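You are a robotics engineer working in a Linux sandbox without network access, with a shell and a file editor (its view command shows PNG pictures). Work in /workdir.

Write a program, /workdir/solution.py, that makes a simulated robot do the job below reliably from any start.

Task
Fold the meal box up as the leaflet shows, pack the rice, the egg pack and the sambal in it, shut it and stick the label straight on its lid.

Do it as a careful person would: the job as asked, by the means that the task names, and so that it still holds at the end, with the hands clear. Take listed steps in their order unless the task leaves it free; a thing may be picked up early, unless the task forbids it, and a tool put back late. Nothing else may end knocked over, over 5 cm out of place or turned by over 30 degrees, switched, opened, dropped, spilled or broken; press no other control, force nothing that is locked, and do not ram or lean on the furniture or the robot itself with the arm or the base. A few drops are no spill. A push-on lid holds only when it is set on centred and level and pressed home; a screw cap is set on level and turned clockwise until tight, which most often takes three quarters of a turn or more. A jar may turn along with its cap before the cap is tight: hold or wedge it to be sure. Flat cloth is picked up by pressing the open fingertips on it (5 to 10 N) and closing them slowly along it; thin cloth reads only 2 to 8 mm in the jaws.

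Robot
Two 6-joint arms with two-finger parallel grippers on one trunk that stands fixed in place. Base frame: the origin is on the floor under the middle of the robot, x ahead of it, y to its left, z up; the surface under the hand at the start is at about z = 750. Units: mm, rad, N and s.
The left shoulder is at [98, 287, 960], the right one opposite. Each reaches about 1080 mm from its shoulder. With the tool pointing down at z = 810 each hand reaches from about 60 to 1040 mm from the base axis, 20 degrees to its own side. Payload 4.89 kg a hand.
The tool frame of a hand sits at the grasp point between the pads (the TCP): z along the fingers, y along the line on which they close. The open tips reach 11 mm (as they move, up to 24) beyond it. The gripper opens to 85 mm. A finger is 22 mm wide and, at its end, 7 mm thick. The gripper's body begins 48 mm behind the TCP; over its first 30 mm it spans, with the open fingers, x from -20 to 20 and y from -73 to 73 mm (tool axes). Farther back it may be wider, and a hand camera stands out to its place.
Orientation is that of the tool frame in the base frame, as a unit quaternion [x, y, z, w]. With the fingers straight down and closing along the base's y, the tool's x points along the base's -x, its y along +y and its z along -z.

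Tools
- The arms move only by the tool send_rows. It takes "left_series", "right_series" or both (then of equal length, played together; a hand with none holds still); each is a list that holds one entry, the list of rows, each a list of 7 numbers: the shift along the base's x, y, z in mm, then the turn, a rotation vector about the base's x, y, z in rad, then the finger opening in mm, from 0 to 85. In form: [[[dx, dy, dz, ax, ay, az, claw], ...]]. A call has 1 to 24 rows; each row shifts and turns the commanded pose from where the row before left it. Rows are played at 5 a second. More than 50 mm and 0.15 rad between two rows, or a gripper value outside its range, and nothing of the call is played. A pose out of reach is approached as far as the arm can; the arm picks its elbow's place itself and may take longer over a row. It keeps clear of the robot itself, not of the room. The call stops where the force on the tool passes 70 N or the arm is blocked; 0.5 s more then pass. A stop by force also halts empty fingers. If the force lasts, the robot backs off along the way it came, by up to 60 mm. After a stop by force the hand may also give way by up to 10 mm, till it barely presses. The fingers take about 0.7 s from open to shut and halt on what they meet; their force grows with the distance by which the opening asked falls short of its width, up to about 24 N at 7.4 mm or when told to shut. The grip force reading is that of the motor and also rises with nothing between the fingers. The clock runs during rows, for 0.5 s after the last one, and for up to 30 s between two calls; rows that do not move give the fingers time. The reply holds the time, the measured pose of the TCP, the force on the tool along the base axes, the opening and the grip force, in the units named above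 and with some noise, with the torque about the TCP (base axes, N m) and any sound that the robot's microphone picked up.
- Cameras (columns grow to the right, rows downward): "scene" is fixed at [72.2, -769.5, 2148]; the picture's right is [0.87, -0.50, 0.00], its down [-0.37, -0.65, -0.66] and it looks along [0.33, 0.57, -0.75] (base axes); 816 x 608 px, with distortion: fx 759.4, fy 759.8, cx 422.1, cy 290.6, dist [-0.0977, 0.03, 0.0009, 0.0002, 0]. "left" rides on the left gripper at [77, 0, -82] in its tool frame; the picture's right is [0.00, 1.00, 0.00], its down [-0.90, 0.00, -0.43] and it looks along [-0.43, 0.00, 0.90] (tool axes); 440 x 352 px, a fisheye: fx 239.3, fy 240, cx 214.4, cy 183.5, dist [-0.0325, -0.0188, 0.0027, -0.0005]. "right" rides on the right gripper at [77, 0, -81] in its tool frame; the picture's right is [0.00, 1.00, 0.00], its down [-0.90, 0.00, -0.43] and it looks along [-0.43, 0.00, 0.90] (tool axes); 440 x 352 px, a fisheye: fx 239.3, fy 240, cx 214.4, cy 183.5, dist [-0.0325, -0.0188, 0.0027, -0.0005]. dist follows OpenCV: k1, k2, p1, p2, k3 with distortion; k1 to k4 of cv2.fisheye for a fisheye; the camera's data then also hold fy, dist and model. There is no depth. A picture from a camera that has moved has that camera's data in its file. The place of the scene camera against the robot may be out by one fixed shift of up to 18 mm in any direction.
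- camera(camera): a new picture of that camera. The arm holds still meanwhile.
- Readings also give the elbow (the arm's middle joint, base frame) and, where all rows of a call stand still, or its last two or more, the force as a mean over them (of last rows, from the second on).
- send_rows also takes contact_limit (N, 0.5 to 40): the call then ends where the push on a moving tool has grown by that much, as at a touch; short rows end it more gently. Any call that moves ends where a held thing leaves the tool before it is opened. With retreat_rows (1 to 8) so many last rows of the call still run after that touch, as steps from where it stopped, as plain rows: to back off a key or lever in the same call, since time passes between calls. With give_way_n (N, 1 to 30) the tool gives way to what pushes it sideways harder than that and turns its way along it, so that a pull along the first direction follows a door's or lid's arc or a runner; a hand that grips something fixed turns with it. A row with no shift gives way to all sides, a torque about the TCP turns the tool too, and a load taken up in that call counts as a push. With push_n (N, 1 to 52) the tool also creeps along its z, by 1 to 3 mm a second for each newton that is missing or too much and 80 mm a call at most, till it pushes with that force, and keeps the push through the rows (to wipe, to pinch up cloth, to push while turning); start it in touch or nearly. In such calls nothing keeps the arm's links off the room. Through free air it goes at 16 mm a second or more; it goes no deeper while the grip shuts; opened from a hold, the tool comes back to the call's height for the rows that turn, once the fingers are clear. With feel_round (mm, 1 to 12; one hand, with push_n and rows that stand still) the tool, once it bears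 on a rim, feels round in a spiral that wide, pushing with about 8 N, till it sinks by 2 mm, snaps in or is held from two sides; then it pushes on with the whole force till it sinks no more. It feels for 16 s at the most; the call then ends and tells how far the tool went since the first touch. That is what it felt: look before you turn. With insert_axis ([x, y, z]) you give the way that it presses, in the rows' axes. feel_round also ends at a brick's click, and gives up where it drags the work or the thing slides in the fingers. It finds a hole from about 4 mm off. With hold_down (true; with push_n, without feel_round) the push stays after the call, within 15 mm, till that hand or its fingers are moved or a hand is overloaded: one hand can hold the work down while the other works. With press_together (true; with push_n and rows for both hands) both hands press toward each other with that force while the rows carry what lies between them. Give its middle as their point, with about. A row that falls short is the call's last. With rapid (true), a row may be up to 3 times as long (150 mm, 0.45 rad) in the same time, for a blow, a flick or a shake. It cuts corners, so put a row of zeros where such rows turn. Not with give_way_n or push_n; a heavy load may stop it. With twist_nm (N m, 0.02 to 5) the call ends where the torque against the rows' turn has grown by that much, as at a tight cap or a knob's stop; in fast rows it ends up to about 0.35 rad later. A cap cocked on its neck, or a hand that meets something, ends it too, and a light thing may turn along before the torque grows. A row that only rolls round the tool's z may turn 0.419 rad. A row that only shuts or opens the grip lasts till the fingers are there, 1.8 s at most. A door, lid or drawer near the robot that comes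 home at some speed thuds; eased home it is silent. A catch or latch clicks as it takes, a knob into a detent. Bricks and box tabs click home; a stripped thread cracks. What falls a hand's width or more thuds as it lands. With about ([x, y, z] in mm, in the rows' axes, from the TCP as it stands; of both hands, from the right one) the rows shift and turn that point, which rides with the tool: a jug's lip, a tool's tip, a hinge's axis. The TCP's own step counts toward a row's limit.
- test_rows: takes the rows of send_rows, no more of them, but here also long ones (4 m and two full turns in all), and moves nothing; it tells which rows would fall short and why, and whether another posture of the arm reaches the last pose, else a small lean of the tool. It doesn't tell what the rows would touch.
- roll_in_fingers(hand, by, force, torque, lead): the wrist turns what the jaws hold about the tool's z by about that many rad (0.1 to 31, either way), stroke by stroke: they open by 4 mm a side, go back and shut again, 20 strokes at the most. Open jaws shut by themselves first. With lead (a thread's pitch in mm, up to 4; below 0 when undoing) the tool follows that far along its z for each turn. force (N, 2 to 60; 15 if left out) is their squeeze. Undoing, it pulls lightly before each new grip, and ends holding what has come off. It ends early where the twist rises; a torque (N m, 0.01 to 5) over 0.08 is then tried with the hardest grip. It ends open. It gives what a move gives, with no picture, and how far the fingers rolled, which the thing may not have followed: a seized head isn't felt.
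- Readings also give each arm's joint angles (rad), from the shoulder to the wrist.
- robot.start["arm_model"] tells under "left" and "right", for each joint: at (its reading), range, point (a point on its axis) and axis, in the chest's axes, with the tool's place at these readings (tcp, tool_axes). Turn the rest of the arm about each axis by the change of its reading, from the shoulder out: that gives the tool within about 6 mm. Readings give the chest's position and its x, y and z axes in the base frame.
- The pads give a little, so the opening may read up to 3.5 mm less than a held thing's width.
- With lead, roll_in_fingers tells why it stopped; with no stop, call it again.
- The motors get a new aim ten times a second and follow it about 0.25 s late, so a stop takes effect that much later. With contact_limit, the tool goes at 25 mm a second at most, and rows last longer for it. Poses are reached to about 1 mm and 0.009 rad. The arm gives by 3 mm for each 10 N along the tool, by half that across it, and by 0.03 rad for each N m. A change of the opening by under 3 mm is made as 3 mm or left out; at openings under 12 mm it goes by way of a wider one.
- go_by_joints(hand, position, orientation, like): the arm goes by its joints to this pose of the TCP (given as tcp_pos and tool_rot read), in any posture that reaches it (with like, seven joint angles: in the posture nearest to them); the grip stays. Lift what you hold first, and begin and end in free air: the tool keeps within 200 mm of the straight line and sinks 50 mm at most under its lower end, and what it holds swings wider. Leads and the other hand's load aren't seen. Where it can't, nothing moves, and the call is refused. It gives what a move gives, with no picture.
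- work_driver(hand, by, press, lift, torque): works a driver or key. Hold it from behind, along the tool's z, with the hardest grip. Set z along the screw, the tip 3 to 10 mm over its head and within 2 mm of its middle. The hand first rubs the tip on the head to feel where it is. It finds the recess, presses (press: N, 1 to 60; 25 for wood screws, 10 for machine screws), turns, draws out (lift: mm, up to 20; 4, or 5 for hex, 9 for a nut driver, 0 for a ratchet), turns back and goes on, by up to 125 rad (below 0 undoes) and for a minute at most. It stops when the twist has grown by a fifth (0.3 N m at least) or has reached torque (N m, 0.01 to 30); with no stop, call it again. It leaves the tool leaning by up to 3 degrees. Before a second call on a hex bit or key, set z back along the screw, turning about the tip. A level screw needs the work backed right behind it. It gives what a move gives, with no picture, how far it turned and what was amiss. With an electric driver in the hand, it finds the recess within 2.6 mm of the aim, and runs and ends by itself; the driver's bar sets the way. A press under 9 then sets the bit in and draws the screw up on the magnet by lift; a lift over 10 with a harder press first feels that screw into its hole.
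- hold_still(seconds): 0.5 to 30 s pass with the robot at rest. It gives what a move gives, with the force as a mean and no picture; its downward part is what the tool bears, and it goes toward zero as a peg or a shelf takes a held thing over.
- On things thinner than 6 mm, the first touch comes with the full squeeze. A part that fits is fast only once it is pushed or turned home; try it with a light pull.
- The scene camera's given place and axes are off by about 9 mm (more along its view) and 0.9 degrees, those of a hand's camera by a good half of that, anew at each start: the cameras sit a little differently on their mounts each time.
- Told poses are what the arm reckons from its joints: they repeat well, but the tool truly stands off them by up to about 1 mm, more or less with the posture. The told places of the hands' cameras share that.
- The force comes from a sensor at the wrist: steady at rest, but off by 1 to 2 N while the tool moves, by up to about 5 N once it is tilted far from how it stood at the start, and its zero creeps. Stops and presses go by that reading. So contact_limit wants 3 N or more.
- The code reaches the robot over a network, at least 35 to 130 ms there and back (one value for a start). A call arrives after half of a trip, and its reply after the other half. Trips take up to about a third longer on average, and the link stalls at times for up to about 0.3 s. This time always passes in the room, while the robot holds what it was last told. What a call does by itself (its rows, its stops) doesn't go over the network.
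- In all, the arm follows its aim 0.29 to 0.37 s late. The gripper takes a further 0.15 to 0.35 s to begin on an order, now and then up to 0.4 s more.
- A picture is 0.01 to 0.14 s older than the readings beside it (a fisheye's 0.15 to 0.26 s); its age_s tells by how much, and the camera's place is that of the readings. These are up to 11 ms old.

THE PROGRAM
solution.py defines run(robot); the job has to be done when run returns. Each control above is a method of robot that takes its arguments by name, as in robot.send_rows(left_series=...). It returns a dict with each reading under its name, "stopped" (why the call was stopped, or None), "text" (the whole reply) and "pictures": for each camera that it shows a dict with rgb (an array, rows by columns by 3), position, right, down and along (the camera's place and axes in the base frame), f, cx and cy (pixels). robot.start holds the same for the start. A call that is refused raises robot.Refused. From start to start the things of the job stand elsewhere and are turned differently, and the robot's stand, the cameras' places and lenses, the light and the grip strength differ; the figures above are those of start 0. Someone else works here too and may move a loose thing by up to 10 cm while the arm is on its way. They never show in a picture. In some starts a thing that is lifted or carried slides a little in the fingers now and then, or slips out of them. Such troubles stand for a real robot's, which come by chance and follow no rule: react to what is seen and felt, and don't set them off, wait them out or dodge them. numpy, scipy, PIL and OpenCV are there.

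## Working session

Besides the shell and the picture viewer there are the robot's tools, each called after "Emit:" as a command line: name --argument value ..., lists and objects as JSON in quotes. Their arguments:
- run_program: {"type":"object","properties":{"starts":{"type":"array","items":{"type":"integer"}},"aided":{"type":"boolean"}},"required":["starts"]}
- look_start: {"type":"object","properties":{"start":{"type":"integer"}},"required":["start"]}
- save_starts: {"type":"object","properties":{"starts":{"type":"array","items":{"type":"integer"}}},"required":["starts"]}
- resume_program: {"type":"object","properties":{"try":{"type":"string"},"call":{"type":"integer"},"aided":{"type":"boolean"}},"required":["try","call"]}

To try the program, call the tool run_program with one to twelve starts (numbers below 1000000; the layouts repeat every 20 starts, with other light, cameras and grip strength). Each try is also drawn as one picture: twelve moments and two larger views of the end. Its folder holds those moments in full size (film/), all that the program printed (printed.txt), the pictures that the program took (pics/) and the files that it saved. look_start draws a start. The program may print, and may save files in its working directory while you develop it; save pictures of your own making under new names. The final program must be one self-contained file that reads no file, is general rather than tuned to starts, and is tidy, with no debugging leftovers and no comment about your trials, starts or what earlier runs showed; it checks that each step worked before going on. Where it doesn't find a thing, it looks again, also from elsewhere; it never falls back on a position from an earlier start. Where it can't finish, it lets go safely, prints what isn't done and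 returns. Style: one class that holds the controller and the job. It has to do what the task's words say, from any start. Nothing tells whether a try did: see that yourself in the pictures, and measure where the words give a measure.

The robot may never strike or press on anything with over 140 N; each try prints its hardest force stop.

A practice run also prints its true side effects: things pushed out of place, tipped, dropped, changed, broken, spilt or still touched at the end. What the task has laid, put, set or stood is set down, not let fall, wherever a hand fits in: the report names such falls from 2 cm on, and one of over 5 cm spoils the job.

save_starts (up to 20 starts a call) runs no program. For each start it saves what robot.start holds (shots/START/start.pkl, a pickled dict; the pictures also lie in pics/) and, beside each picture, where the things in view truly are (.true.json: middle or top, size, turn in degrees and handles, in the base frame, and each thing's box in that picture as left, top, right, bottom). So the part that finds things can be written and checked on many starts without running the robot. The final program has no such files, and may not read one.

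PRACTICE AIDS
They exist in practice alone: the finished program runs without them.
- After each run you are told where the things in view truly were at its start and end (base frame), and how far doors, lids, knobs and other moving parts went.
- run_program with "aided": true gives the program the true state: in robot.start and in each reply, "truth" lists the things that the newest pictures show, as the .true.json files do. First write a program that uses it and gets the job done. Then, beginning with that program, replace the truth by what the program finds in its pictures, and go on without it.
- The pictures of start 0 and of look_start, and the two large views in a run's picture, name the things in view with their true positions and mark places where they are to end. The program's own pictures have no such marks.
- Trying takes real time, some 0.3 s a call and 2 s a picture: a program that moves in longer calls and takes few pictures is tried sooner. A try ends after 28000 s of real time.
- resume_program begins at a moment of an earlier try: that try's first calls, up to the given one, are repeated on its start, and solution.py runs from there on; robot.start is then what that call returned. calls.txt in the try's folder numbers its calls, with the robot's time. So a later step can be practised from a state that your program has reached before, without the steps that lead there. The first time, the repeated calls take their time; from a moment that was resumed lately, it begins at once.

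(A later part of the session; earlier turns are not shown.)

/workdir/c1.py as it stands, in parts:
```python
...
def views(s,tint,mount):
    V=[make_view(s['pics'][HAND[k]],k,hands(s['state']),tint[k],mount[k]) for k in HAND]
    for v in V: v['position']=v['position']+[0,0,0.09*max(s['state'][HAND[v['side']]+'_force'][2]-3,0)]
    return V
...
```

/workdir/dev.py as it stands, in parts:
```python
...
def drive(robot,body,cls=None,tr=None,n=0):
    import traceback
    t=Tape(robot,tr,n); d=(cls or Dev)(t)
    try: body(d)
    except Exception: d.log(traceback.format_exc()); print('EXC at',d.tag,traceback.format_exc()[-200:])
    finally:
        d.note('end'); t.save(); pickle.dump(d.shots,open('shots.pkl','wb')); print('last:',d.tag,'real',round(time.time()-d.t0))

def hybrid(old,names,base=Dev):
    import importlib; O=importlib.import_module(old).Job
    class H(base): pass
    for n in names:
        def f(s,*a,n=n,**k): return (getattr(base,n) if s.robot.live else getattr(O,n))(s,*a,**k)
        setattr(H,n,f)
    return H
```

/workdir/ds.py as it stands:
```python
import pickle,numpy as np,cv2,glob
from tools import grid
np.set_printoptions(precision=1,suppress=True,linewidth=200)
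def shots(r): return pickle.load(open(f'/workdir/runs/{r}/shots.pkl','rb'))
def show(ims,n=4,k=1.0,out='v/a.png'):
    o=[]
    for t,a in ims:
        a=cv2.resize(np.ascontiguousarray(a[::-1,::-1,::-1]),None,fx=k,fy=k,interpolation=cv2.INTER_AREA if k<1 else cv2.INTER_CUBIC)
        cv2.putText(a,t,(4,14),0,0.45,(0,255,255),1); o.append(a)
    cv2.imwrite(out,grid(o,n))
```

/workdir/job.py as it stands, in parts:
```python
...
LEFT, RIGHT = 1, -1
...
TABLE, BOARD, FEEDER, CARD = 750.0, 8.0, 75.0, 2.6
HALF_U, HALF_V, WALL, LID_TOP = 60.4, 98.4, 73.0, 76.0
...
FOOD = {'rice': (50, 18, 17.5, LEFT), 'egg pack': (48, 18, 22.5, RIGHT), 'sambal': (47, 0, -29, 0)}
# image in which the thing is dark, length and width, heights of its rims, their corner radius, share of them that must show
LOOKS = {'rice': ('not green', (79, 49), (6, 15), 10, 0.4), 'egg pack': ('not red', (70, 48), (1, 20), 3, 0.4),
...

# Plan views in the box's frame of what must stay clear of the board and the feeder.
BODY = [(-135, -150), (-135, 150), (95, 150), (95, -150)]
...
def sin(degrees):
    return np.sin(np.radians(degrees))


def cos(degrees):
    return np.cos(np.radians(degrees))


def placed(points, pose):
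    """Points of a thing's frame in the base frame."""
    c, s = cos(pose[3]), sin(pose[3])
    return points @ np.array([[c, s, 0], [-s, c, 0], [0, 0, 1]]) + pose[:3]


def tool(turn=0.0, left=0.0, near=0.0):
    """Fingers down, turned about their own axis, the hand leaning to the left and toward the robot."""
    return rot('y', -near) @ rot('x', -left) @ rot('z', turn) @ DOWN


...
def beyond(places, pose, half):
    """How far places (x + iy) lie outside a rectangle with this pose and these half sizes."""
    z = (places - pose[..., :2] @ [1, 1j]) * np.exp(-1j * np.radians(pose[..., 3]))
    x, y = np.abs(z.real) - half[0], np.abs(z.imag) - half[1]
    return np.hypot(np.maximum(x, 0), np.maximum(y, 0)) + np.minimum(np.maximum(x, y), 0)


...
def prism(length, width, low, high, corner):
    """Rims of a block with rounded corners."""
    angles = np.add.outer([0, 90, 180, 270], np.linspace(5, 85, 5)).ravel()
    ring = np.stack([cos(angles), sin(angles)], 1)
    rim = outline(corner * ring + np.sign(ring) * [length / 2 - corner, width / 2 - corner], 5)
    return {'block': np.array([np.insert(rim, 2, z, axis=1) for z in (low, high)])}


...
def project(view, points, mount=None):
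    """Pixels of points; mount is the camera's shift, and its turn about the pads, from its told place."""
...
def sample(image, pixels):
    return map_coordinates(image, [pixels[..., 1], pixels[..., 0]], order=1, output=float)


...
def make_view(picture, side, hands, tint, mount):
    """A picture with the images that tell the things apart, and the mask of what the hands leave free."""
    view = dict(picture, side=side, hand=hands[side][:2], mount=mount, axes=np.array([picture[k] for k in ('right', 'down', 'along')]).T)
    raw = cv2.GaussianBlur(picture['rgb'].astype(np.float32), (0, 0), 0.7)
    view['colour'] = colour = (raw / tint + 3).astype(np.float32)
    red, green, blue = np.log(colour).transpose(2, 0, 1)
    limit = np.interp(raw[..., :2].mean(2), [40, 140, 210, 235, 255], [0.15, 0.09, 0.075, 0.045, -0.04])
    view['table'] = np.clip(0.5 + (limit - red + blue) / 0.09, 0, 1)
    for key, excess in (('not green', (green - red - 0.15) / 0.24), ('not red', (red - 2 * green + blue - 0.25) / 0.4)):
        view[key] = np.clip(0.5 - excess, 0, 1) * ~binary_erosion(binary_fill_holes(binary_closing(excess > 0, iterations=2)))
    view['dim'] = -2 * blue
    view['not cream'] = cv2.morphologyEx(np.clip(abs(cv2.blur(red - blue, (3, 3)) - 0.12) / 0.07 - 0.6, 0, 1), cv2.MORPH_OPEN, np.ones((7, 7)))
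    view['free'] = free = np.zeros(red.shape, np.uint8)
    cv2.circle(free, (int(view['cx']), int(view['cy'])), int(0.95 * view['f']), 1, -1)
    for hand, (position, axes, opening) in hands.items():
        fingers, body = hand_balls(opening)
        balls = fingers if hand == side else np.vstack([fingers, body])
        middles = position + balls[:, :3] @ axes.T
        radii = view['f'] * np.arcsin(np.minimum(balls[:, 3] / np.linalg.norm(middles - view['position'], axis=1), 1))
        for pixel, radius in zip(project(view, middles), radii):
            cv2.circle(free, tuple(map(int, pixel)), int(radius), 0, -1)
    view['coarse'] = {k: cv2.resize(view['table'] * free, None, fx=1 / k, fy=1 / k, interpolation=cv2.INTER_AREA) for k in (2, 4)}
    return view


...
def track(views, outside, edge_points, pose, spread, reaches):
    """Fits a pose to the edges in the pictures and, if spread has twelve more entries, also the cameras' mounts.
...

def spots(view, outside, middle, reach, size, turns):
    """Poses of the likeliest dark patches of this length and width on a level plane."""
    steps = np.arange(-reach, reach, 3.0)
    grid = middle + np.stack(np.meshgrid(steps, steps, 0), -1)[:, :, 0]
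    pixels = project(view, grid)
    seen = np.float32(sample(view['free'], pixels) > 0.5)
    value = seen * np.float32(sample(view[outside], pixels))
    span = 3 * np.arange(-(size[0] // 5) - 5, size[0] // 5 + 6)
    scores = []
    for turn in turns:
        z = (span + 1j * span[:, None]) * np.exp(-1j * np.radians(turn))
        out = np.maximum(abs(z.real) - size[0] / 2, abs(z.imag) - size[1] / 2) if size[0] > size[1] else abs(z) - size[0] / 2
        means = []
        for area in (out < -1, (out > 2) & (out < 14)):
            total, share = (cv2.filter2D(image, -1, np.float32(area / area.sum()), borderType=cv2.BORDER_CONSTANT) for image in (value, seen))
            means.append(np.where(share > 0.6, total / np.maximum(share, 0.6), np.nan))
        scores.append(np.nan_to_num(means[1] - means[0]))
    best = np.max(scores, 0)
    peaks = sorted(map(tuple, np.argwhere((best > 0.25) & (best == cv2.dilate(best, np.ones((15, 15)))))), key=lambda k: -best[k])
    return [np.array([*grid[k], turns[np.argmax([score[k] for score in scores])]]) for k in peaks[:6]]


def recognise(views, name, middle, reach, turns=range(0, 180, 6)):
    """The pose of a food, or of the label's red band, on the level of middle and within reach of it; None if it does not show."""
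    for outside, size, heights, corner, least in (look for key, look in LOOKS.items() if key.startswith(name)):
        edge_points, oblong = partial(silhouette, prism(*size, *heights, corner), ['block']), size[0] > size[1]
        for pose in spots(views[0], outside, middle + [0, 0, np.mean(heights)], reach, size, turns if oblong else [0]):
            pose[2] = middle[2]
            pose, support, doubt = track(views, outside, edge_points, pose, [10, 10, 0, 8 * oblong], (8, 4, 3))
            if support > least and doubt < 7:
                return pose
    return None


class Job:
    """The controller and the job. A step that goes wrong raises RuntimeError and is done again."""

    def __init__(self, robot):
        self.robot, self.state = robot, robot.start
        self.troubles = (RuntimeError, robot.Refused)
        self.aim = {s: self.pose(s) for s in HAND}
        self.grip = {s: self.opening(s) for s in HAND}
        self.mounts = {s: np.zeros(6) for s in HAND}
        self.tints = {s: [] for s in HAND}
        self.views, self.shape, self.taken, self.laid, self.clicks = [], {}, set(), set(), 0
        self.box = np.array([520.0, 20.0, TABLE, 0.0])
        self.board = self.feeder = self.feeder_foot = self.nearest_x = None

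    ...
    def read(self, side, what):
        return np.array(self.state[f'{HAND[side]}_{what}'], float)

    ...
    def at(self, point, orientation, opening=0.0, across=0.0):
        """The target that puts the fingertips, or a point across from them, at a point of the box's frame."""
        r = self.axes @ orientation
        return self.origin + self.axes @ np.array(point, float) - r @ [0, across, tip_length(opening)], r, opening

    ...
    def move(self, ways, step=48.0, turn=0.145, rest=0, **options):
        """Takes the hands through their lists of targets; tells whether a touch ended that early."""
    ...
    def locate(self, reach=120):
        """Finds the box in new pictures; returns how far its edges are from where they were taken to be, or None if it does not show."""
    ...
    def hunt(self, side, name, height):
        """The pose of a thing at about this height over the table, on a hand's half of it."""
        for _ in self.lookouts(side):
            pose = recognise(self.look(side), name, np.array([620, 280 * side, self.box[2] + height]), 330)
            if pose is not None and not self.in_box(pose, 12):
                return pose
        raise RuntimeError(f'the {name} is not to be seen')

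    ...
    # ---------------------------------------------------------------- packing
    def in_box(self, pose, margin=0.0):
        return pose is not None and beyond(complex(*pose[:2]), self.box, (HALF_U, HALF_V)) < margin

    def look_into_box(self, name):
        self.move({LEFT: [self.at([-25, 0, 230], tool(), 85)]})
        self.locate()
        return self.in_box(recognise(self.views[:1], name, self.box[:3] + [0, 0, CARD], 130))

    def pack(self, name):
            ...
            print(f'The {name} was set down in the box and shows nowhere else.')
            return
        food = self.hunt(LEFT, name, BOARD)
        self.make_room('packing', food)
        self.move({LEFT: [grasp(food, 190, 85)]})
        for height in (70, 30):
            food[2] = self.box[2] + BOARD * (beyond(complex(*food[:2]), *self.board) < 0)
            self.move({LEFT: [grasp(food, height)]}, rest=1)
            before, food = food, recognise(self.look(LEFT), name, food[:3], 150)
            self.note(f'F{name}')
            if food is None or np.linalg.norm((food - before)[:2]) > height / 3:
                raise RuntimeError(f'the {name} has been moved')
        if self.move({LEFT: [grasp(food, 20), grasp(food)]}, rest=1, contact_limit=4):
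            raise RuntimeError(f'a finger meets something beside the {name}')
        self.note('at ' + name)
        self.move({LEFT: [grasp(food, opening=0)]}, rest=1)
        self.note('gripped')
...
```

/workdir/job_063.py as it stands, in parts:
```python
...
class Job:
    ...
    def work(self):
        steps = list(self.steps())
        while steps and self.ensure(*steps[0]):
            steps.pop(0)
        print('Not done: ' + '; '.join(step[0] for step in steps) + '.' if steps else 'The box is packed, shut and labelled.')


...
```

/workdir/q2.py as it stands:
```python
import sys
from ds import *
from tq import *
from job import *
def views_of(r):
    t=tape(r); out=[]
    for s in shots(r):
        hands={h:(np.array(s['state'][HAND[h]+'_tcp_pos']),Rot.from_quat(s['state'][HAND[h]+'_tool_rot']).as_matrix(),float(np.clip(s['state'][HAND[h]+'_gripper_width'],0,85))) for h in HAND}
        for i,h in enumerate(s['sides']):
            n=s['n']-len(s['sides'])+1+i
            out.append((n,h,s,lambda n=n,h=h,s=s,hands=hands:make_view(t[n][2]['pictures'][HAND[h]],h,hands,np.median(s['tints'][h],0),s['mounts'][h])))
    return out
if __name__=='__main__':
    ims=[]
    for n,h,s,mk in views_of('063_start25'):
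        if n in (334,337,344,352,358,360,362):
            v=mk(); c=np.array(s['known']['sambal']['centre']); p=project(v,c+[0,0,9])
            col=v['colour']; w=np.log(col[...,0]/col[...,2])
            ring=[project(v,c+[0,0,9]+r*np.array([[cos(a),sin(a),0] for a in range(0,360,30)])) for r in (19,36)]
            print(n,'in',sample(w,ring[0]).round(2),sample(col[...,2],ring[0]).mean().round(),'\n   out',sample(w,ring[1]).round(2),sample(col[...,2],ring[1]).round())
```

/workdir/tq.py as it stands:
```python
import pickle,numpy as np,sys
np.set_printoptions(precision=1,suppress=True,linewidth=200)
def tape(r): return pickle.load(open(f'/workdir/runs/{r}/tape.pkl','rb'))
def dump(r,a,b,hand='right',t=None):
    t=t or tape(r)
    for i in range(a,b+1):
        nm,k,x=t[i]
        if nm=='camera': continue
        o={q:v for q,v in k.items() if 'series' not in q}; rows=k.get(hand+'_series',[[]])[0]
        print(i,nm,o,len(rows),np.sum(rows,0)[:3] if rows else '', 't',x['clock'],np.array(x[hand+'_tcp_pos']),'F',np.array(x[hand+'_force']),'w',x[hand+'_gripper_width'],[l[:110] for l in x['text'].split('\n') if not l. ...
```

View /workdir/v/a.png

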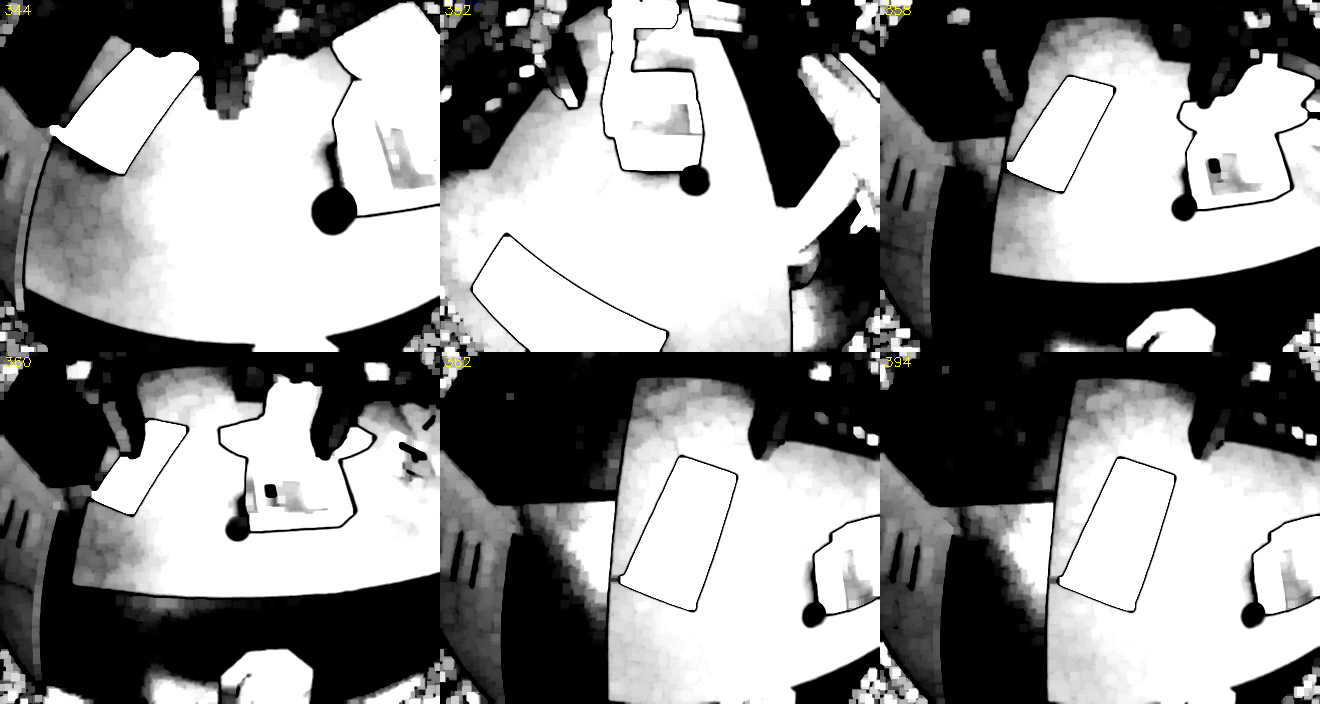

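```bash
cd /workdir; python - <<'E'
s=open('job.py').read()
def rep(a,b,n=1):
    global s
    assert s.count(a)==n,(a,s.count(a)); s=s.replace(a,b)
a=s.index("# image in which the thing is dark"); b=s.index("# Plan views")
s=s[:a]+'''# image in which the thing is dark, by how much at least, length and width, heights of its rims, their corner radius,
# share of the rims that must show
LOOKS = {'rice': ('not green', 0.25, (79, 49), (6, 15), 10, 0.4),
         'egg pack': ('not red', 0.25, (70, 48), (1, 20), 3, 0.4),
         'sambal': ('dim', 0.25, (47, 47), (19, 19), 23.5, 0.68),
         'sambal upside down': ('not cream', 0.7, (46, 46), (0, 18), 23, 0.25),
         'label': ('not red', 0.25, (100, 17), (0, 0), 0.1, 0.45),
         'hanging label': ('not red', 0.25, (100, 13), (0, 0), 0.1, 0.2)}

'''+s[b:]
rep("def spots(view, outside, middle, reach, size, turns):","def spots(view, outside, darker, middle, reach, size, turns):")
rep("(best > 0.25) &","(best > darker) &")
a=s.index("def recognise("); b=s.index("class Job:")
s=s[:a]+'''def recognise(views, name, middle, reach, turns=range(0, 180, 6), allowed=lambda pose: True):
    """The pose of a food, or of the label's red band, on the level of middle and within reach of it; None if it does not show."""
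    for outside, darker, size, heights, corner, least in (look for key, look in LOOKS.items() if key.startswith(name)):
        edge_points, oblong = partial(silhouette, prism(*size, *heights, corner), ['block']), size[0] > size[1]
        for pose in spots(views[0], outside, darker, middle + [0, 0, np.mean(heights)], reach, size, turns if oblong else [0]):
            pose[2] = middle[2]
            pose, support, doubt = track(views, outside, edge_points, pose, [10, 10, 0, 8 * oblong], (8, 4, 3))
            if support > least and doubt < 7 and allowed(pose):
                return pose
    return None


'''+s[b:]
rep('''            pose = recognise(self.look(side), name, np.array([620, 280 * side, self.box[2] + height]), 330)
            if pose is not None and not self.in_box(pose, 12):
                return pose
''','''            pose = recognise(self.look(side), name, np.array([620, 280 * side, self.box[2] + height]), 330, allowed=self.outside_box)
            if pose is not None:
                return pose
''')
rep('''    def in_box(self, pose, margin=0.0):
        return pose is not None and beyond(complex(*pose[:2]), self.box, (HALF_U, HALF_V)) < margin

    def look_into_box(self, name):
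        self.move({LEFT: [self.at([-25, 0, 230], tool(), 85)]})
        self.locate()
        return self.in_box(recognise(self.views[:1], name, self.box[:3] + [0, 0, CARD], 130))
''','''    def outside_box(self, pose, margin=12.0):
        return beyond(complex(*pose[:2]), self.box, (HALF_U, HALF_V)) > margin

    def look_into_box(self, name):
        """Tells whether a food shows in the box, and notes where."""
        def apart(pose):
            others = [placed(place, self.box) for other, place in self.packed.items() if other != name]
            return not self.outside_box(pose, 0) and all(np.hypot(*(pose[:2] - other[:2])) > 38 for other in others)

        self.move({LEFT: [self.at([-25, 0, 230], tool(), 85)]})
        self.locate()
        pose = recognise(self.views[:1], name, self.box[:3] + [0, 0, CARD], 130, allowed=apart)
        if pose is not None:
            self.packed[name] = (pose[:3] - self.origin) @ self.axes
        return pose is not None
''')
rep('"""Tells whether a food shows in the box, and notes where."""','"""Tells whether a food shows in the box, and keeps its place there."""')
rep("self.views, self.shape, self.taken, self.laid, self.clicks = [], {}, set(), set(), 0","self.views, self.shape, self.packed, self.taken, self.laid, self.clicks = [], {}, {}, set(), set(), 0")
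rep("recognise(self.look(LEFT), name, food[:3], 150)","recognise(self.look(LEFT), name, food[:3], 150, allowed=self.outside_box)")
open('job.py','w').write(s)
E
grep -n "in_box" job.py
cat > q4.py <<'E'
from q2 import *
import job,time,sys,glob,os
# sambal hunts: true errors on the failed try; false "upside down" hits on all left pictures of the batch
for n,h,s,mk in views_of('063_start25'):
    if n>=343 and h==LEFT:
        v=mk(); c=np.array(s['known']['sambal']['centre'])
        r=recognise([v],'sambal',np.array([620,280,s['box'][2]+8]),330,allowed=lambda p:beyond(complex(*p[:2]),s['box'],(HALF_U,HALF_V))>12)
        print(n,None if r is None else (r[:2]-c[:2]).round(1),end=';')
print()
for d in sorted(glob.glob('runs/063_*')):
    r0=os.path.basename(d); k=0; out=[]
    for n,h,s,mk in views_of(r0):
        if h==LEFT and n>280 and n<345 and 'sambal' in s['known']:
            v=mk(); c=np.array(s['known']['sambal']['centre']); k+=1
            r=recognise([v],'sambal upside down',np.array([620,280,s['box'][2]+8]),330)
            if r is not None: out.append((n,r[:2].round().tolist(),c[:2].tolist()))
    print(r0,k,out)
E
OMP_NUM_THREADS=1 python q4.py
```

```text
344 [-2.7  4.9];352 [-0.2  5.1];355 None;358 [-3.1  4.3];360 [-5.7 -0.1];362 [1.8 7.5];368 [-0.2  4.8];371 None;374 [-3.   3.6];376 [-6.1  0. ];378 [1.3 7.4];384 [0.1 5. ];387 None;390 [-2.8  4.7];392 [-6.3 -0.4];394 [1.6 7.3];400 [0.1 4.9];
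063_start21 12 [(306, [758.0, 306.0], [745.0, 307.0]), (309, [763.0, 294.0], [745.0, 307.0]), (311, [770.0, 289.0], [745.0, 307.0]), (315, [773.0, 317.0], [745.0, 307.0]), (328, [758.0, 306.0], [745.0, 307.0])]
063_start24 9 [(318, [735.0, 379.0], [727.0, 381.0]), (321, [735.0, 384.0], [727.0, 381.0]), (324, [744.0, 388.0], [727.0, 381.0]), (326, [749.0, 392.0], [727.0, 381.0]), (337, [739.0, 397.0], [727.0, 381.0]), (340, [735.0, 380.0], [727.0, 381.0]), (343, [737.0, 384.0], [727.0, 381.0])]
063_start25 17 [(290, [642.0, 430.0], [637.0, 425.0]), (293, [623.0, 443.0], [637.0, 425.0]), (295, [616.0, 451.0], [637.0, 425.0]), (306, [642.0, 446.0], [637.0, 425.0]), (312, [636.0, 427.0], [637.0, 425.0]), (328, [642.0, 446.0], [637.0, 425.0]), (334, [641.0, 430.0], [637.0, 425.0]), (337, [636.0, 426.0], [637.0, 425.0]), (339, [636.0, 425.0], [637.0, 425.0]), (344, [526.0, 177.0], [529.0, 172.0])]
063_start28 13 [(306, [753.0, 329.0], [744.0, 330.0]), (309, [757.0, 331.0], [744.0, 330.0]), (312, [765.0, 336.0], [744.0, 330.0]), (314, [774.0, 338.0], [744.0, 330.0]), (328, [753.0, 329.0], [744.0, 330.0]), (331, [756.0, 331.0], [744.0, 330.0]), (333, [758.0, 336.0], [744.0, 330.0]), (335, [752.0, 327.0], [744.0, 330.0])]
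063_start32 13 [(302, [494.0, 446.0], [494.0, 445.0]), (305, [480.0, 459.0], [494.0, 445.0]), (307, [472.0, 466.0], [494.0, 445.0]), (318, [496.0, 466.0], [494.0, 445.0]), (324, [494.0, 446.0], [494.0, 445.0]), (340, [495.0, 466.0], [494.0, 445.0])]
063_start34 6 [(326, [711.0, 456.0], [702.0, 450.0]), (329, [715.0, 465.0], [702.0, 450.0]), (331, [721.0, 472.0], [702.0, 450.0])]
063_start35 0 []
063_start37 14 [(301, [580.0, 389.0], [580.0, 387.0]), (303, [587.0, 394.0], [580.0, 387.0]), (305, [581.0, 387.0], [580.0, 387.0]), (308, [572.0, 366.0], [580.0, 387.0]), (310, [570.0, 356.0], [580.0, 387.0]), (314, [593.0, 400.0], [580.0, 387.0]), (321, [588.0, 409.0], [580.0, 387.0]), (327, [580.0, 389.0], [580.0, 387.0]), (330, [579.0, 374.0], [580.0, 387.0]), (336, [594.0, 396.0], [580.0, 387.0]), (343, [588.0, 409.0], [580.0, 387.0])]
063_start42 16 [(292, [815.0, 315.0], [799.0, 318.0]), (295, [813.0, 317.0], [799.0, 318.0]), (298, [821.0, 325.0], [799.0, 318.0]), (314, [815.0, 316.0], [799.0, 318.0]), (317, [814.0, 317.0], [799.0, 318.0]), (336, [815.0, 314.0], [799.0, 318.0]), (339, [814.0, 316.0], [799.0, 318.0]), (342, [800.0, 318.0], [799.0, 318.0])]
063_start43 15 [(284, [722.0, 413.0], [723.0, 414.0]), (287, [722.0, 415.0], [723.0, 414.0]), (305, [723.0, 414.0], [723.0, 414.0]), (308, [723.0, 415.0], [723.0, 414.0]), (316, [721.0, 413.0], [723.0, 414.0]), (319, [723.0, 414.0], [723.0, 414.0]), (322, [723.0, 415.0], [723.0, 414.0]), (330, [721.0, 414.0], [723.0, 414.0]), (333, [723.0, 414.0], [723.0, 414.0]), (336, [727.0, 417.0], [723.0, 414.0])]
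063_start47 11 [(314, [599.0, 177.0], [598.0, 179.0]), (317, [603.0, 174.0], [598.0, 179.0]), (320, [604.0, 160.0], [598.0, 179.0]), (322, [607.0, 152.0], [598.0, 179.0]), (333, [608.0, 187.0], [598.0, 179.0]), (336, [599.0, 178.0], [598.0, 179.0]), (339, [602.0, 175.0], [598.0, 179.0]), (342, [606.0, 167.0], [598.0, 179.0])]
063_start58 6 [(283, [600.0, 304.0], [595.0, 296.0]), (342, [596.0, 295.0], [595.0, 296.0])]
```

```bash
cd /workdir; grep -n "in_box" job_063.py; cat > solution.py <<'E'
import sys; sys.path.insert(0,'/workdir')
from dev import *
def run(robot):
    H=hybrid('job_063',['lift_back','lift_front','fold_ears','make_room','best_place','pack'])
    drive(robot,lambda d:d.work(),H,tr='063_start25',n=346)
E
python - <<'E'
import sys; sys.path.insert(0,'/workdir')
import os; os.makedirs('/tmp/dry',exist_ok=True); os.chdir('/tmp/dry')
from dev import *
class R:
    class Refused(Exception): pass
    def __getattr__(s,n):
        def f(**k): raise SystemExit('went live at '+n)
        return f
H=hybrid('job_063',['lift_back','lift_front','fold_ears','make_room','best_place','pack'])
drive(R(),lambda d:d.work(),H,tr='063_start25',n=346)
E
```

```text
587:            if pose is not None and not self.in_box(pose, 25):
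982:    def in_box(self, pose, margin=0.0):
988:        return self.in_box(recognise(self.views[:1], name, self.box[:3] + [0, 0, CARD], 130))
Trouble (pack the sambal): the sambal is not held well
last: end real 16went live at send_rows
```

Emit:
resume_program --try "063_start25" --call 346 --aided true

```text
start 25: the program ran to its end; ended at 652 s after 69 calls; force stops 0; side effects: none; picture: runs/069_start25/film.png
truly, at the start (base frame, mm): meal box middle [585.0, 34.0, 751.0], turned -77.0 degrees; rice middle [791.0, 365.0, 768.0], turned 69.0 degrees; meal box inside top [589.0, 35.0, 753.0], turned -77.0 degrees; egg pack middle [712.0, 396.0, 768.0], turned 69.0 degrees; sambal middle [637.0, 425.0, 767.0], turned 69.0 degrees; label middle [692.0, -321.0, 825.0], turned -104.0 degrees; meal box right front ear middle [521.0, -107.0, 751.0], turned to -0.0 degrees (shut 90.0, open 0.0); meal box right outer wall middle [617.0, -97.0, 751.0], turned to -0.0 degrees (shut 90.0, open 0.0); meal box front wall middle [491.0, 11.0, 751.0], turned to 0.0 degrees (shut 90.0, open 0.0); meal box right wall top middle [626.0, -136.0, 751.0], turned to 0.0 degrees (shut 90.0, open 0.0); meal box right inner wall middle [635.0, -174.0, 751.0], turned to 0.0 degrees (shut 90.0, open 0.0); meal box right back ear middle [707.0, -62.0, 751.0], turned to 0.0 degrees (shut 90.0, open 0.0); meal box back wall middle [680.0, 57.0, 751.0], turned to -0.0 degrees (shut 90.0, open 0.0); meal box left inner wall middle [535.0, 242.0, 751.0], turned to 0.0 degrees (shut 90.0, open 0.0); meal board middle [707.0, 398.0, 765.0], turned 69.0 degrees; meal box left wall top middle [544.0, 204.0, 751.0], turned to 0.0 degrees (shut 90.0, open 0.0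)
truly, at the end (base frame, mm): meal box middle [601.0, -49.0, 751.0], turned -90.0 degrees; rice middle [620.0, 2.0, 763.0], turned 0.0 degrees; meal box inside top [605.0, -49.0, 753.0], turned -90.0 degrees; egg pack middle [624.0, -103.0, 763.0], turned 0.0 degrees; sambal middle [529.0, 172.0, 759.0], turned -129.0 degrees; label middle [692.0, -321.0, 825.0], turned -104.0 degrees; meal box right lid wing middle [659.0, -164.0, 883.0], turned to -0.0 degrees (shut 90.0, open 0.0); meal box left lid wing middle [658.0, 65.0, 883.0], turned to 0.8 degrees (shut 90.0, open 0.0); meal box right wall top middle [601.0, -144.0, 824.0], turned to 93.2 degrees (shut 90.0, open 0.0); meal box left wall top middle [601.0, 46.0, 824.0], turned to 92.8 degrees (shut 90.0, open 0.0); meal box right outer wall middle [601.0, -148.0, 788.0], turned to 89.6 degrees (shut 90.0, open 0.0); meal box left outer wall middle [601.0, 49.0, 788.0], turned to 89.6 degrees (shut 90.0, open 0.0); label feeder middle [728.0, -330.0, 787.0], turned -104.0 degrees; meal box tuck flap middle [653.0, -49.0, 975.0], turned to -1.4 degrees (shut 90.0, open 0.0); meal box right inner wall middle [601.0, -141.0, 788.0], turned to 86.2 degrees (shut 90.0, open 0.0); meal box left inner wall middle [601.0, 42.0, 788.0], turned to 86.6 degrees (shut 90.0, open 0.0)
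truly, parts that move: meal box right front ear turns from 90 (shut) to 0 (open) degrees: -0 at the start, -25.6 to 151.4 on the way, 89.5 at the end; meal box right outer wall turns from 90 (shut) to 0 (open) degrees: -0 at the start, -0.3 to 90.3 on the way, 89.6 at the end; meal box front wall turns from 90 (shut) to 0 (open) degrees: 0 at the start, 0 to 147.5 on the way, 89.3 at the end; meal box right wall top turns from 90 (shut) to 0 (open) degrees: 0 at the start, -0.3 to 93.7 on the way, 93.2 at the end; meal box right inner wall turns from 90 (shut) to 0 (open) degrees: 0 at the start, 0 to 137.6 on the way, 86.2 at the end; meal box right back ear turns from 90 (shut) to 0 (open) degrees: 0 at the start, -37.5 to 151.6 on the way, 89.5 at the end; meal box back wall turns from 90 (shut) to 0 (open) degrees: -0 at the start, -0 to 151 on the way, 89.3 at the end; meal box left inner wall turns from 90 (shut) to 0 (open) degrees: 0 at the start, 0 to 135.8 on the way, 86.6 at the end
Trouble (pack the sambal): the sambal is not held well
Trouble (pack the sambal): the sambal has been moved
Trouble (pack the sambal): the sambal has been moved
Trouble (pack the sambal): the sambal has been moved
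Not done: pack the sambal; fold the left wing; fold the right wing; fold the tuck flap; shut the lid; stick the label on.
last: end real 125
```

```bash
cd /workdir; cat runs/069_start25/log.txt | cut -c1-300; python - <<'E'
from tq import *
t=tape('069_start25'); print([i for i in range(346,len(t)) if t[i][0]=='camera' and t[i][1]['camera']=='left'])
E
```

```text
aborted the sambal is not held well #346 t=546 L0.39/1 |l [-39.5 -6.2 108.3] F[0 1 0] w0 | samb[529. 172. 759. -129. 180.]
tuck held #363 t=586 L0.87/1 L0.58/1 <samb None> <samb err[-2.6 4.7] 0.0> GB=92/89 L0.77/1 |l [-12.2 240.7 229.8] F[-1 0 -1] w85 |r [79.3 0.2 215.3] F[-1 -1 -1] w3 | tuck=-0 lid=3 box[1. -0.3 -0.4 6.] rice[21. 50.6 17. -0.4 6.] egg [24.8 -53.8 17. -0.4 6.]
slid #369 t=594 L0.94/11 |l [-21.7 240.6 229.7] F[-1 0 -2] w85 |r [-20.4 -239.3 230.1] F[1 -1 1] w85 | box[0.5 1.3 0. 0.] rice[19.5 52.3 13. 0. 0.] egg [23.5 -52.7 13. 0. 0.] at[600.5 -50.3 750.7 -0.]
Fsambal #372 t=598 <samb err[-2.3 1.] 0.0> |l [-74.5 228. 80.3] F[1 -1 1] w65 | 
Fsambal #374 t=600 <samb None> |l [-74.8 224.1 39.7] F[0 0 -1] w65 | 
aborted the sambal has been moved #374 t=600 | 
Fsambal #389 t=619 L0.94/1 L0.93/2 <samb None> <samb err[-2.9 4.7] 0.0> <samb err[-2.2 0.9] 0.0> |l [-71.4 226.7 80.2] F[0 -1 0] w65 |r [-10.4 -240.9 229.7] F[0 -2 1] w85 | 
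Fsambal #391 t=620 <samb None> |l [-70.7 223. 40.2] F[0 0 0] w65 | 
aborted the sambal has been moved #391 t=620 | 
Fsambal #406 t=640 L0.95/2 L0.94/1 <samb None> <samb err[-2.1 4.8] 0.0> <samb err[-2.5 1.] 0.0> |l [-70.9 228.1 80.2] F[0 -1 0] w65 | 
Fsambal #408 t=641 <samb None> |l [-72. 223.9 40.1] F[0 0 0] w65 | 
aborted the sambal has been moved #408 t=641 | 
end #415 t=652 L0.93/1 |l [-11.6 239.7 230.] F[0 -1 -1] w85 | 
[352, 355, 358, 360, 368, 372, 374, 380, 383, 386, 389, 391, 397, 400, 403, 406, 408, 414]
```

```bash
cd /workdir; cat > q4.py <<'E'
from q2 import *
import job,time
ims=[];ims2=[]
for n,h,s,mk in views_of('069_start25'):
    if n in (358,372,374) and h==LEFT:
        v=mk(); c=np.array(s['known']['sambal']['centre']); middle=np.array([*c[:2],s['box'][2]])
        for key in ('sambal','sambal upside down'):
            outside,darker,size,heights,corner,least=LOOKS[key]
            ep=partial(silhouette, prism(*size, *heights, corner), ['block'])
            for pose in spots(v,outside,0.25,middle+[0,0,np.mean(heights)],150,size,[0]):
                p0=pose.copy(); pose[2]=middle[2]
                pose,sup,doubt=track([v],outside,ep,pose,[10,10,0,0],(8,4,3))
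                print(n,key,(p0[:2]-c[:2]).round(),(pose[:2]-c[:2]).round(),'%.2f %.1f'%(sup,doubt))
        im=v['rgb'].copy()
        for rim in prism(46,46,0,18,23)['block']:
            for p in project(v,rim+middle): cv2.circle(im,tuple(np.int32(p.round())),0,(255,0,0),-1)
        ims.append((str(n),im)); ims2.append((str(n),np.uint8(np.dstack([v['not cream']*255]*3))))
show(ims+ims2,3)
E
OMP_NUM_THREADS=1 python q4.py
```

```text
358 sambal [138.  -6.] [144.  -8.] 0.31 2.0
358 sambal [ 75. -57.] [ 75. -57.] 0.41 1.5
358 sambal [  81. -114.] [  84. -113.] 0.42 1.8
358 sambal [-3.  0.] [-4. -1.] 0.40 1.3
358 sambal [-105.   75.] [-105.   75.] 0.06 3.3
358 sambal [-30. -81.] [-31. -80.] 0.07 3.8
358 sambal upside down [-3.  3.] [-1.  3.] 0.76 1.0
358 sambal upside down [ 78. -72.] [ 72. -80.] 0.15 2.4
358 sambal upside down [-141.  -99.] [-147.  -99.] 0.09 3.4
358 sambal upside down [-141.  -30.] [-147.  -30.] 0.08 3.2
358 sambal upside down [-141.   57.] [-148.   57.] 0.06 3.3
358 sambal upside down [-141.  111.] [-149.  112.] 0.05 3.3
372 sambal [135. -93.] [135. -94.] 0.04 4.1
372 sambal [ -18. -132.] [ -22. -132.] 0.03 4.0
372 sambal [-108.    6.] [-110.    5.] 0.08 1.6
372 sambal [ 3. -3.] [ 2. -1.] 0.16 1.1
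372 sambal [-102. -132.] [ -98. -132.] 0.03 4.0
372 sambal [-48.  27.] [-48.  27.] 0.01 5.2
372 sambal upside down [-3.  0.] [-2.  1.] 0.40 0.7
372 sambal upside down [-141.  -63.] [-148.  -67.] 0.14 1.3
372 sambal upside down [-129.   48.] [-123.   51.] 0.01 4.5
374 sambal [132. -99.] [133. -94.] 0.09 3.4
374 sambal [-99.   3.] [-98.   4.] 0.01 3.9
374 sambal [ -24. -129.] [ -25. -129.] 0.03 4.2
374 sambal [ 3. -3.] [ 2. -1.] 0.17 1.2
374 sambal [-48.  30.] [-47.  30.] 0.02 3.0
374 sambal [114. 126.] [119. 126.] 0.05 3.9
374 sambal upside down [-3.  0.] [-2.  1.] 0.32 0.8
374 sambal upside down [-141.  -51.] [-148.  -56.] 0.37 0.9
```

View /workdir/v/a.png

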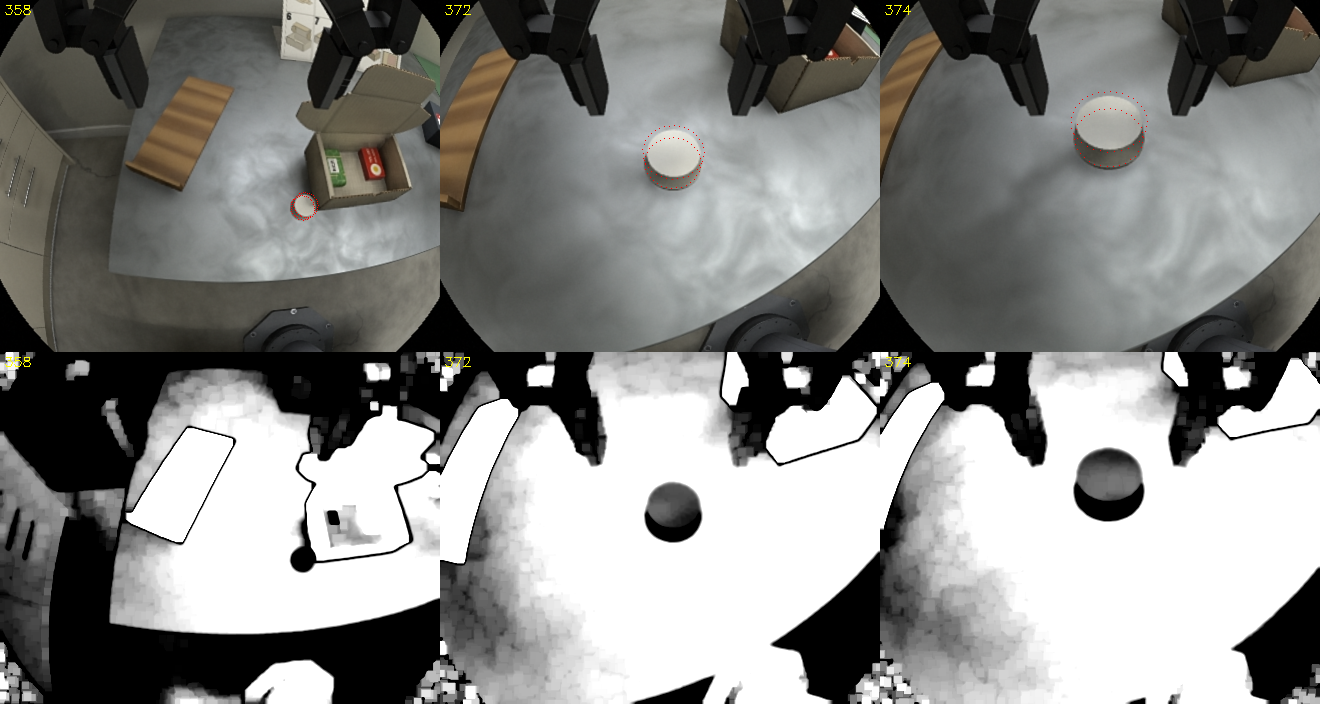

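```bash
cd /workdir; cat > q4.py <<'E'
from q2 import *
for n,h,s,mk in views_of('069_start25'):
    if n in (352,358,360,368,372,374) and h==LEFT:
        v=mk(); c=np.array(s['known']['sambal']['centre'])
        col=cv2.blur(v['colour'],(3,3)); w=np.log(col[...,0]/col[...,2]); g=np.log(col[...,1]/col[...,2])
        ring=[project(v,c+[0,0,z]+r*np.array([[cos(a),sin(a),0] for a in range(0,360,45)])) for r,z in ((12,8),(40,0))]
        print(n,'in',np.round(sample(w,ring[0])*100).astype(int),np.round(sample(g,ring[0])*100).astype(int),'out',np.round(sample(w,ring[1])*100).astype(int),np.round(sample(g,ring[1])*100).astype(int))
E
OMP_NUM_THREADS=1 python q4.py
```

```text
352 in [ 9  9  8  8  9  9  9 10] [5 5 5 5 5 5 6 6] out [ 2  0  0  0  0  0 35 33] [ 2  0  0  0  0  0 23 23]
358 in [10  9 10 10 10 10 11 10] [5 5 6 6 6 6 7 6] out [ 5 -1 -1 -1 -2 -1 30 33] [ 3 -1 -1 -1 -1 -1 19 22]
360 in [ 9  9  9  9  9  9  9 10] [6 5 5 5 5 5 5 6] out [ 3  0  0  0 -1  0 34 37] [ 2  0  0  0  0  0 23 27]
368 in [4 4 4 5 5 5 4 4] [1 2 2 2 3 3 2 2] out [-1  0  0  0 -1  0  0  0] [-1  0  0  0  0  0  0 -1]
372 in [6 6 4 5 7 7 6 6] [3 3 2 2 4 3 3 3] out [-2 -2 -1 -1 -2 -1 -1 -2] [-2 -2 -1 -2 -2 -1 -1 -2]
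374 in [6 6 5 5 4 4 5 7] [3 3 2 2 2 2 3 4] out [-1 -2 -1 -2 -2  0  0 -1] [-2 -2 -1 -2 -2 -1 -1 -1]
```

```bash
cd /workdir; python - <<'E'
s=open('job.py').read()
def rep(a,b,n=1):
    global s
    assert s.count(a)==n,(a,s.count(a)); s=s.replace(a,b)
a=s.index("    view['not cream'] ="); b=s.index("    view['free'] = free")
s=s[:a]+'''    warmth = cv2.blur(red - blue, (3, 3))
    warmth -= cv2.medianBlur(np.uint8(np.clip(warmth, -0.05, 0.05) * 1000 + 50), 121) / 1000 - 0.05
    view['not cream'] = cv2.morphologyEx(np.clip(abs(warmth - 0.11) / 0.04 - 1.6, 0, 1), cv2.MORPH_OPEN, np.ones((7, 7)))
'''+s[b:]
rep("('not cream', 0.7, (46, 46), (0, 18), 23, 0.25)","('not cream', 0.62, (44, 44), (0, 17), 22, 0.25)")
open('job.py','w').write(s)
E
cat > q4.py <<'E'
from q2 import *
import job,time,sys,glob,os
for run in ('063_start25','069_start25'):
  for n,h,s,mk in views_of(run):
    if n>=343 and h==LEFT:
        v=mk(); c=np.array(s['known']['sambal']['centre'])
        r=recognise([v],'sambal',np.array([620,280,s['box'][2]+(0 if n in (372,374,389,391,406,408) and run[2]=='9' else 8)]),330,allowed=lambda p:beyond(complex(*p[:2]),s['box'],(HALF_U,HALF_V))>12)
        print(n,None if r is None else (r[:2]-c[:2]).round(1),end=';')
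  print()
for d in sorted(glob.glob('runs/063_*')):
    r0=os.path.basename(d); k=0; out=[]
    for n,h,s,mk in views_of(r0):
        if h==LEFT and n>280 and n<400 and 'sambal' in s['known']:
            v=mk(); c=np.array(s['known']['sambal']['centre']); k+=1
            r=recognise([v],'sambal upside down',np.array([620,280,s['box'][2]+8]),330,allowed=lambda p:np.hypot(*(p[:2]-c[:2]))>45 and beyond(complex(*p[:2]),s['box'],(HALF_U,HALF_V))>12)
            if r is not None: out.append((n,r[:2].round().tolist(),c[:2].tolist()))
    print(r0,k,out)
E
OMP_NUM_THREADS=1 python q4.py
```

```text
344 [-3.7  6.3];352 [0.1 6.4];355 [-3.9 -6.3];358 [-4.2  5.5];360 [-7.2  0.6];362 [1.3 8.6];368 [-0.1  6.3];371 [-3.  -6.2];374 [-4.3  4.8];376 [-7.3  1. ];378 [1.2 8.8];384 [0.3 6.4];387 [-3.7 -6.2];390 [-4.3  5.6];392 [-7.4  0.8];394 [1.2 8.6];400 [0.3 6.4];
344 [-3.7  6.3];352 [-0.3  6.2];355 [-3.4 -6.4];358 [-4.1  5.8];360 [0.  6.5];368 [0.7 3.4];372 [-3.1  1.4];374 [-3.   1.4];380 [1.4 3.2];383 [-3.6 -7.7];386 [-4.1  5.8];389 [-2.9  1.2];391 [-3.2  1.6];397 [1.5 3.2];400 [-3.7 -8.5];403 [-3.   4.8];406 [-3.3  1.4];408 [-3.   1.5];414 [1.3 3.4];
063_start21 24 [(309, [583.0, 327.0], [745.0, 307.0]), (311, [580.0, 325.0], [745.0, 307.0]), (325, [293.0, 209.0], [745.0, 307.0]), (377, [294.0, 209.0], [489.0, -44.0]), (389, [296.0, 69.0], [489.0, -44.0])]
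063_start24 22 []
063_start25 32 [(287, [813.0, 362.0], [637.0, 425.0]), (290, [813.0, 366.0], [637.0, 425.0]), (321, [791.0, 212.0], [637.0, 425.0]), (362, [386.0, 196.0], [529.0, 172.0]), (394, [386.0, 192.0], [529.0, 172.0])]
063_start28 25 [(362, [896.0, 211.0], [744.0, 330.0])]
063_start32 25 []
063_start34 21 []
063_start35 0 []
063_start37 26 [(298, [290.0, 245.0], [580.0, 387.0]), (308, [704.0, 491.0], [580.0, 387.0]), (310, [708.0, 491.0], [580.0, 387.0]), (324, [289.0, 246.0], [580.0, 387.0]), (346, [290.0, 249.0], [580.0, 387.0]), (368, [290.0, 250.0], [485.0, 6.0]), (371, [289.0, 246.0], [485.0, 6.0]), (376, [289.0, 246.0], [485.0, 5.0]), (385, [290.0, 247.0], [485.0, 5.0]), (388, [293.0, -22.0], [485.0, 5.0]), (393, [292.0, -24.0], [485.0, 5.0])]
063_start42 27 [(292, [639.0, 335.0], [799.0, 318.0]), (295, [656.0, 353.0], [799.0, 318.0])]
063_start43 26 [(284, [399.0, 258.0], [723.0, 414.0]), (316, [399.0, 259.0], [723.0, 414.0]), (330, [400.0, 260.0], [723.0, 414.0]), (362, [399.0, 259.0], [723.0, 414.0]), (365, [557.0, 449.0], [723.0, 414.0]), (376, [398.0, 258.0], [723.0, 414.0])]
063_start47 23 []
063_start58 21 [(283, [782.0, 379.0], [595.0, 296.0]), (342, [771.0, 358.0], [595.0, 296.0])]
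```

```bash
cd /workdir; cat > q4.py <<'E'
from q2 import *
import job,time,sys,glob,os
def best(v,mid,allowed):
    for d in (0.9,0.85,0.8,0.75,0.7,0.65,0.62):
        LOOKS['sambal upside down']=('not cream', d, (44, 44), (0, 17), 22, 0.25)
        r=recognise([v],'sambal upside down',mid,330,allowed=allowed)
        if r is not None:
            ep=partial(silhouette, prism(44,44,0,17,22), ['block'])
            return d,round(float(track([v],'not cream',ep,r,[10,10,0,0],(3,))[1]),2)
for run in ('069_start25',):
  for n,h,s,mk in views_of(run):
    if n>=343 and h==LEFT:
        v=mk(); c=np.array(s['known']['sambal']['centre'])
        print(n,best(v,np.array([620,280,s['box'][2]+(0 if n in (372,374,389,391,406,408) and run[2]=='9' else 8)]),lambda p:np.hypot(*(p[:2]-c[:2]))<15),end=';')
  print()
for d in sorted(glob.glob('runs/063_*')):
    r0=os.path.basename(d); k=0; out=[]
    for n,h,s,mk in views_of(r0):
        if h==LEFT and n>280 and n<400 and 'sambal' in s['known']:
            v=mk(); c=np.array(s['known']['sambal']['centre']); k+=1
            r=best(v,np.array([620,280,s['box'][2]+8]),lambda p:np.hypot(*(p[:2]-c[:2]))>45 and beyond(complex(*p[:2]),s['box'],(HALF_U,HALF_V))>12)
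            if r is not None: out.append((n,*r))
    print(r0,k,out)
E
OMP_NUM_THREADS=1 python q4.py
```

```text
344 (0.8, 0.66);352 (0.65, 0.94);355 (0.7, 0.53);358 (0.75, 0.79);360 (0.65, 0.94);368 (0.9, 1.0);372 (0.85, 0.94);374 (0.8, 0.82);380 (0.85, 1.0);383 (0.75, 1.0);386 (0.85, 1.0);389 (0.85, 0.88);391 (0.8, 0.88);397 (0.9, 1.0);400 (0.75, 1.0);403 (0.85, 1.0);406 (0.85, 0.94);408 (0.8, 0.75);414 (0.9, 1.0);
063_start21 24 [(309, 0.65, 0.45), (311, 0.65, 0.36), (325, 0.62, 0.28), (377, 0.62, 0.29), (389, 0.62, 0.36)]
063_start24 22 []
063_start25 32 [(287, 0.75, 0.37), (290, 0.75, 0.6), (321, 0.62, 0.37), (362, 0.62, 0.33), (394, 0.62, 0.63)]
063_start28 25 [(362, 0.75, 0.91)]
063_start32 25 []
063_start34 21 []
063_start35 0 []
063_start37 26 [(298, 0.65, 0.26), (308, 0.65, 0.44), (310, 0.62, 0.41), (324, 0.65, 0.32), (346, 0.65, 0.26), (368, 0.65, 0.32), (371, 0.62, 0.26), (376, 0.65, 0.26), (385, 0.65, 0.26), (388, 0.7, 0.36), (393, 0.7, 0.43)]
063_start42 27 [(292, 0.62, 0.37), (295, 0.65, 0.32)]
063_start43 26 [(284, 0.65, 0.34), (316, 0.65, 0.45), (330, 0.65, 0.45), (362, 0.65, 0.45), (365, 0.62, 0.29), (376, 0.65, 0.45)]
063_start47 23 []
063_start58 21 [(283, 0.75, 0.57), (342, 0.75, 0.6)]
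```

```bash
cd /workdir; sed -i "s/('not cream', 0.62, (44, 44), (0, 17), 22, 0.25)/('not cream', 0.62, (44, 44), (0, 17), 22, 0.64)/" job.py; grep -n "upside" job.py
```

```text
37:         'sambal upside down': ('not cream', 0.62, (44, 44), (0, 17), 22, 0.64),
```

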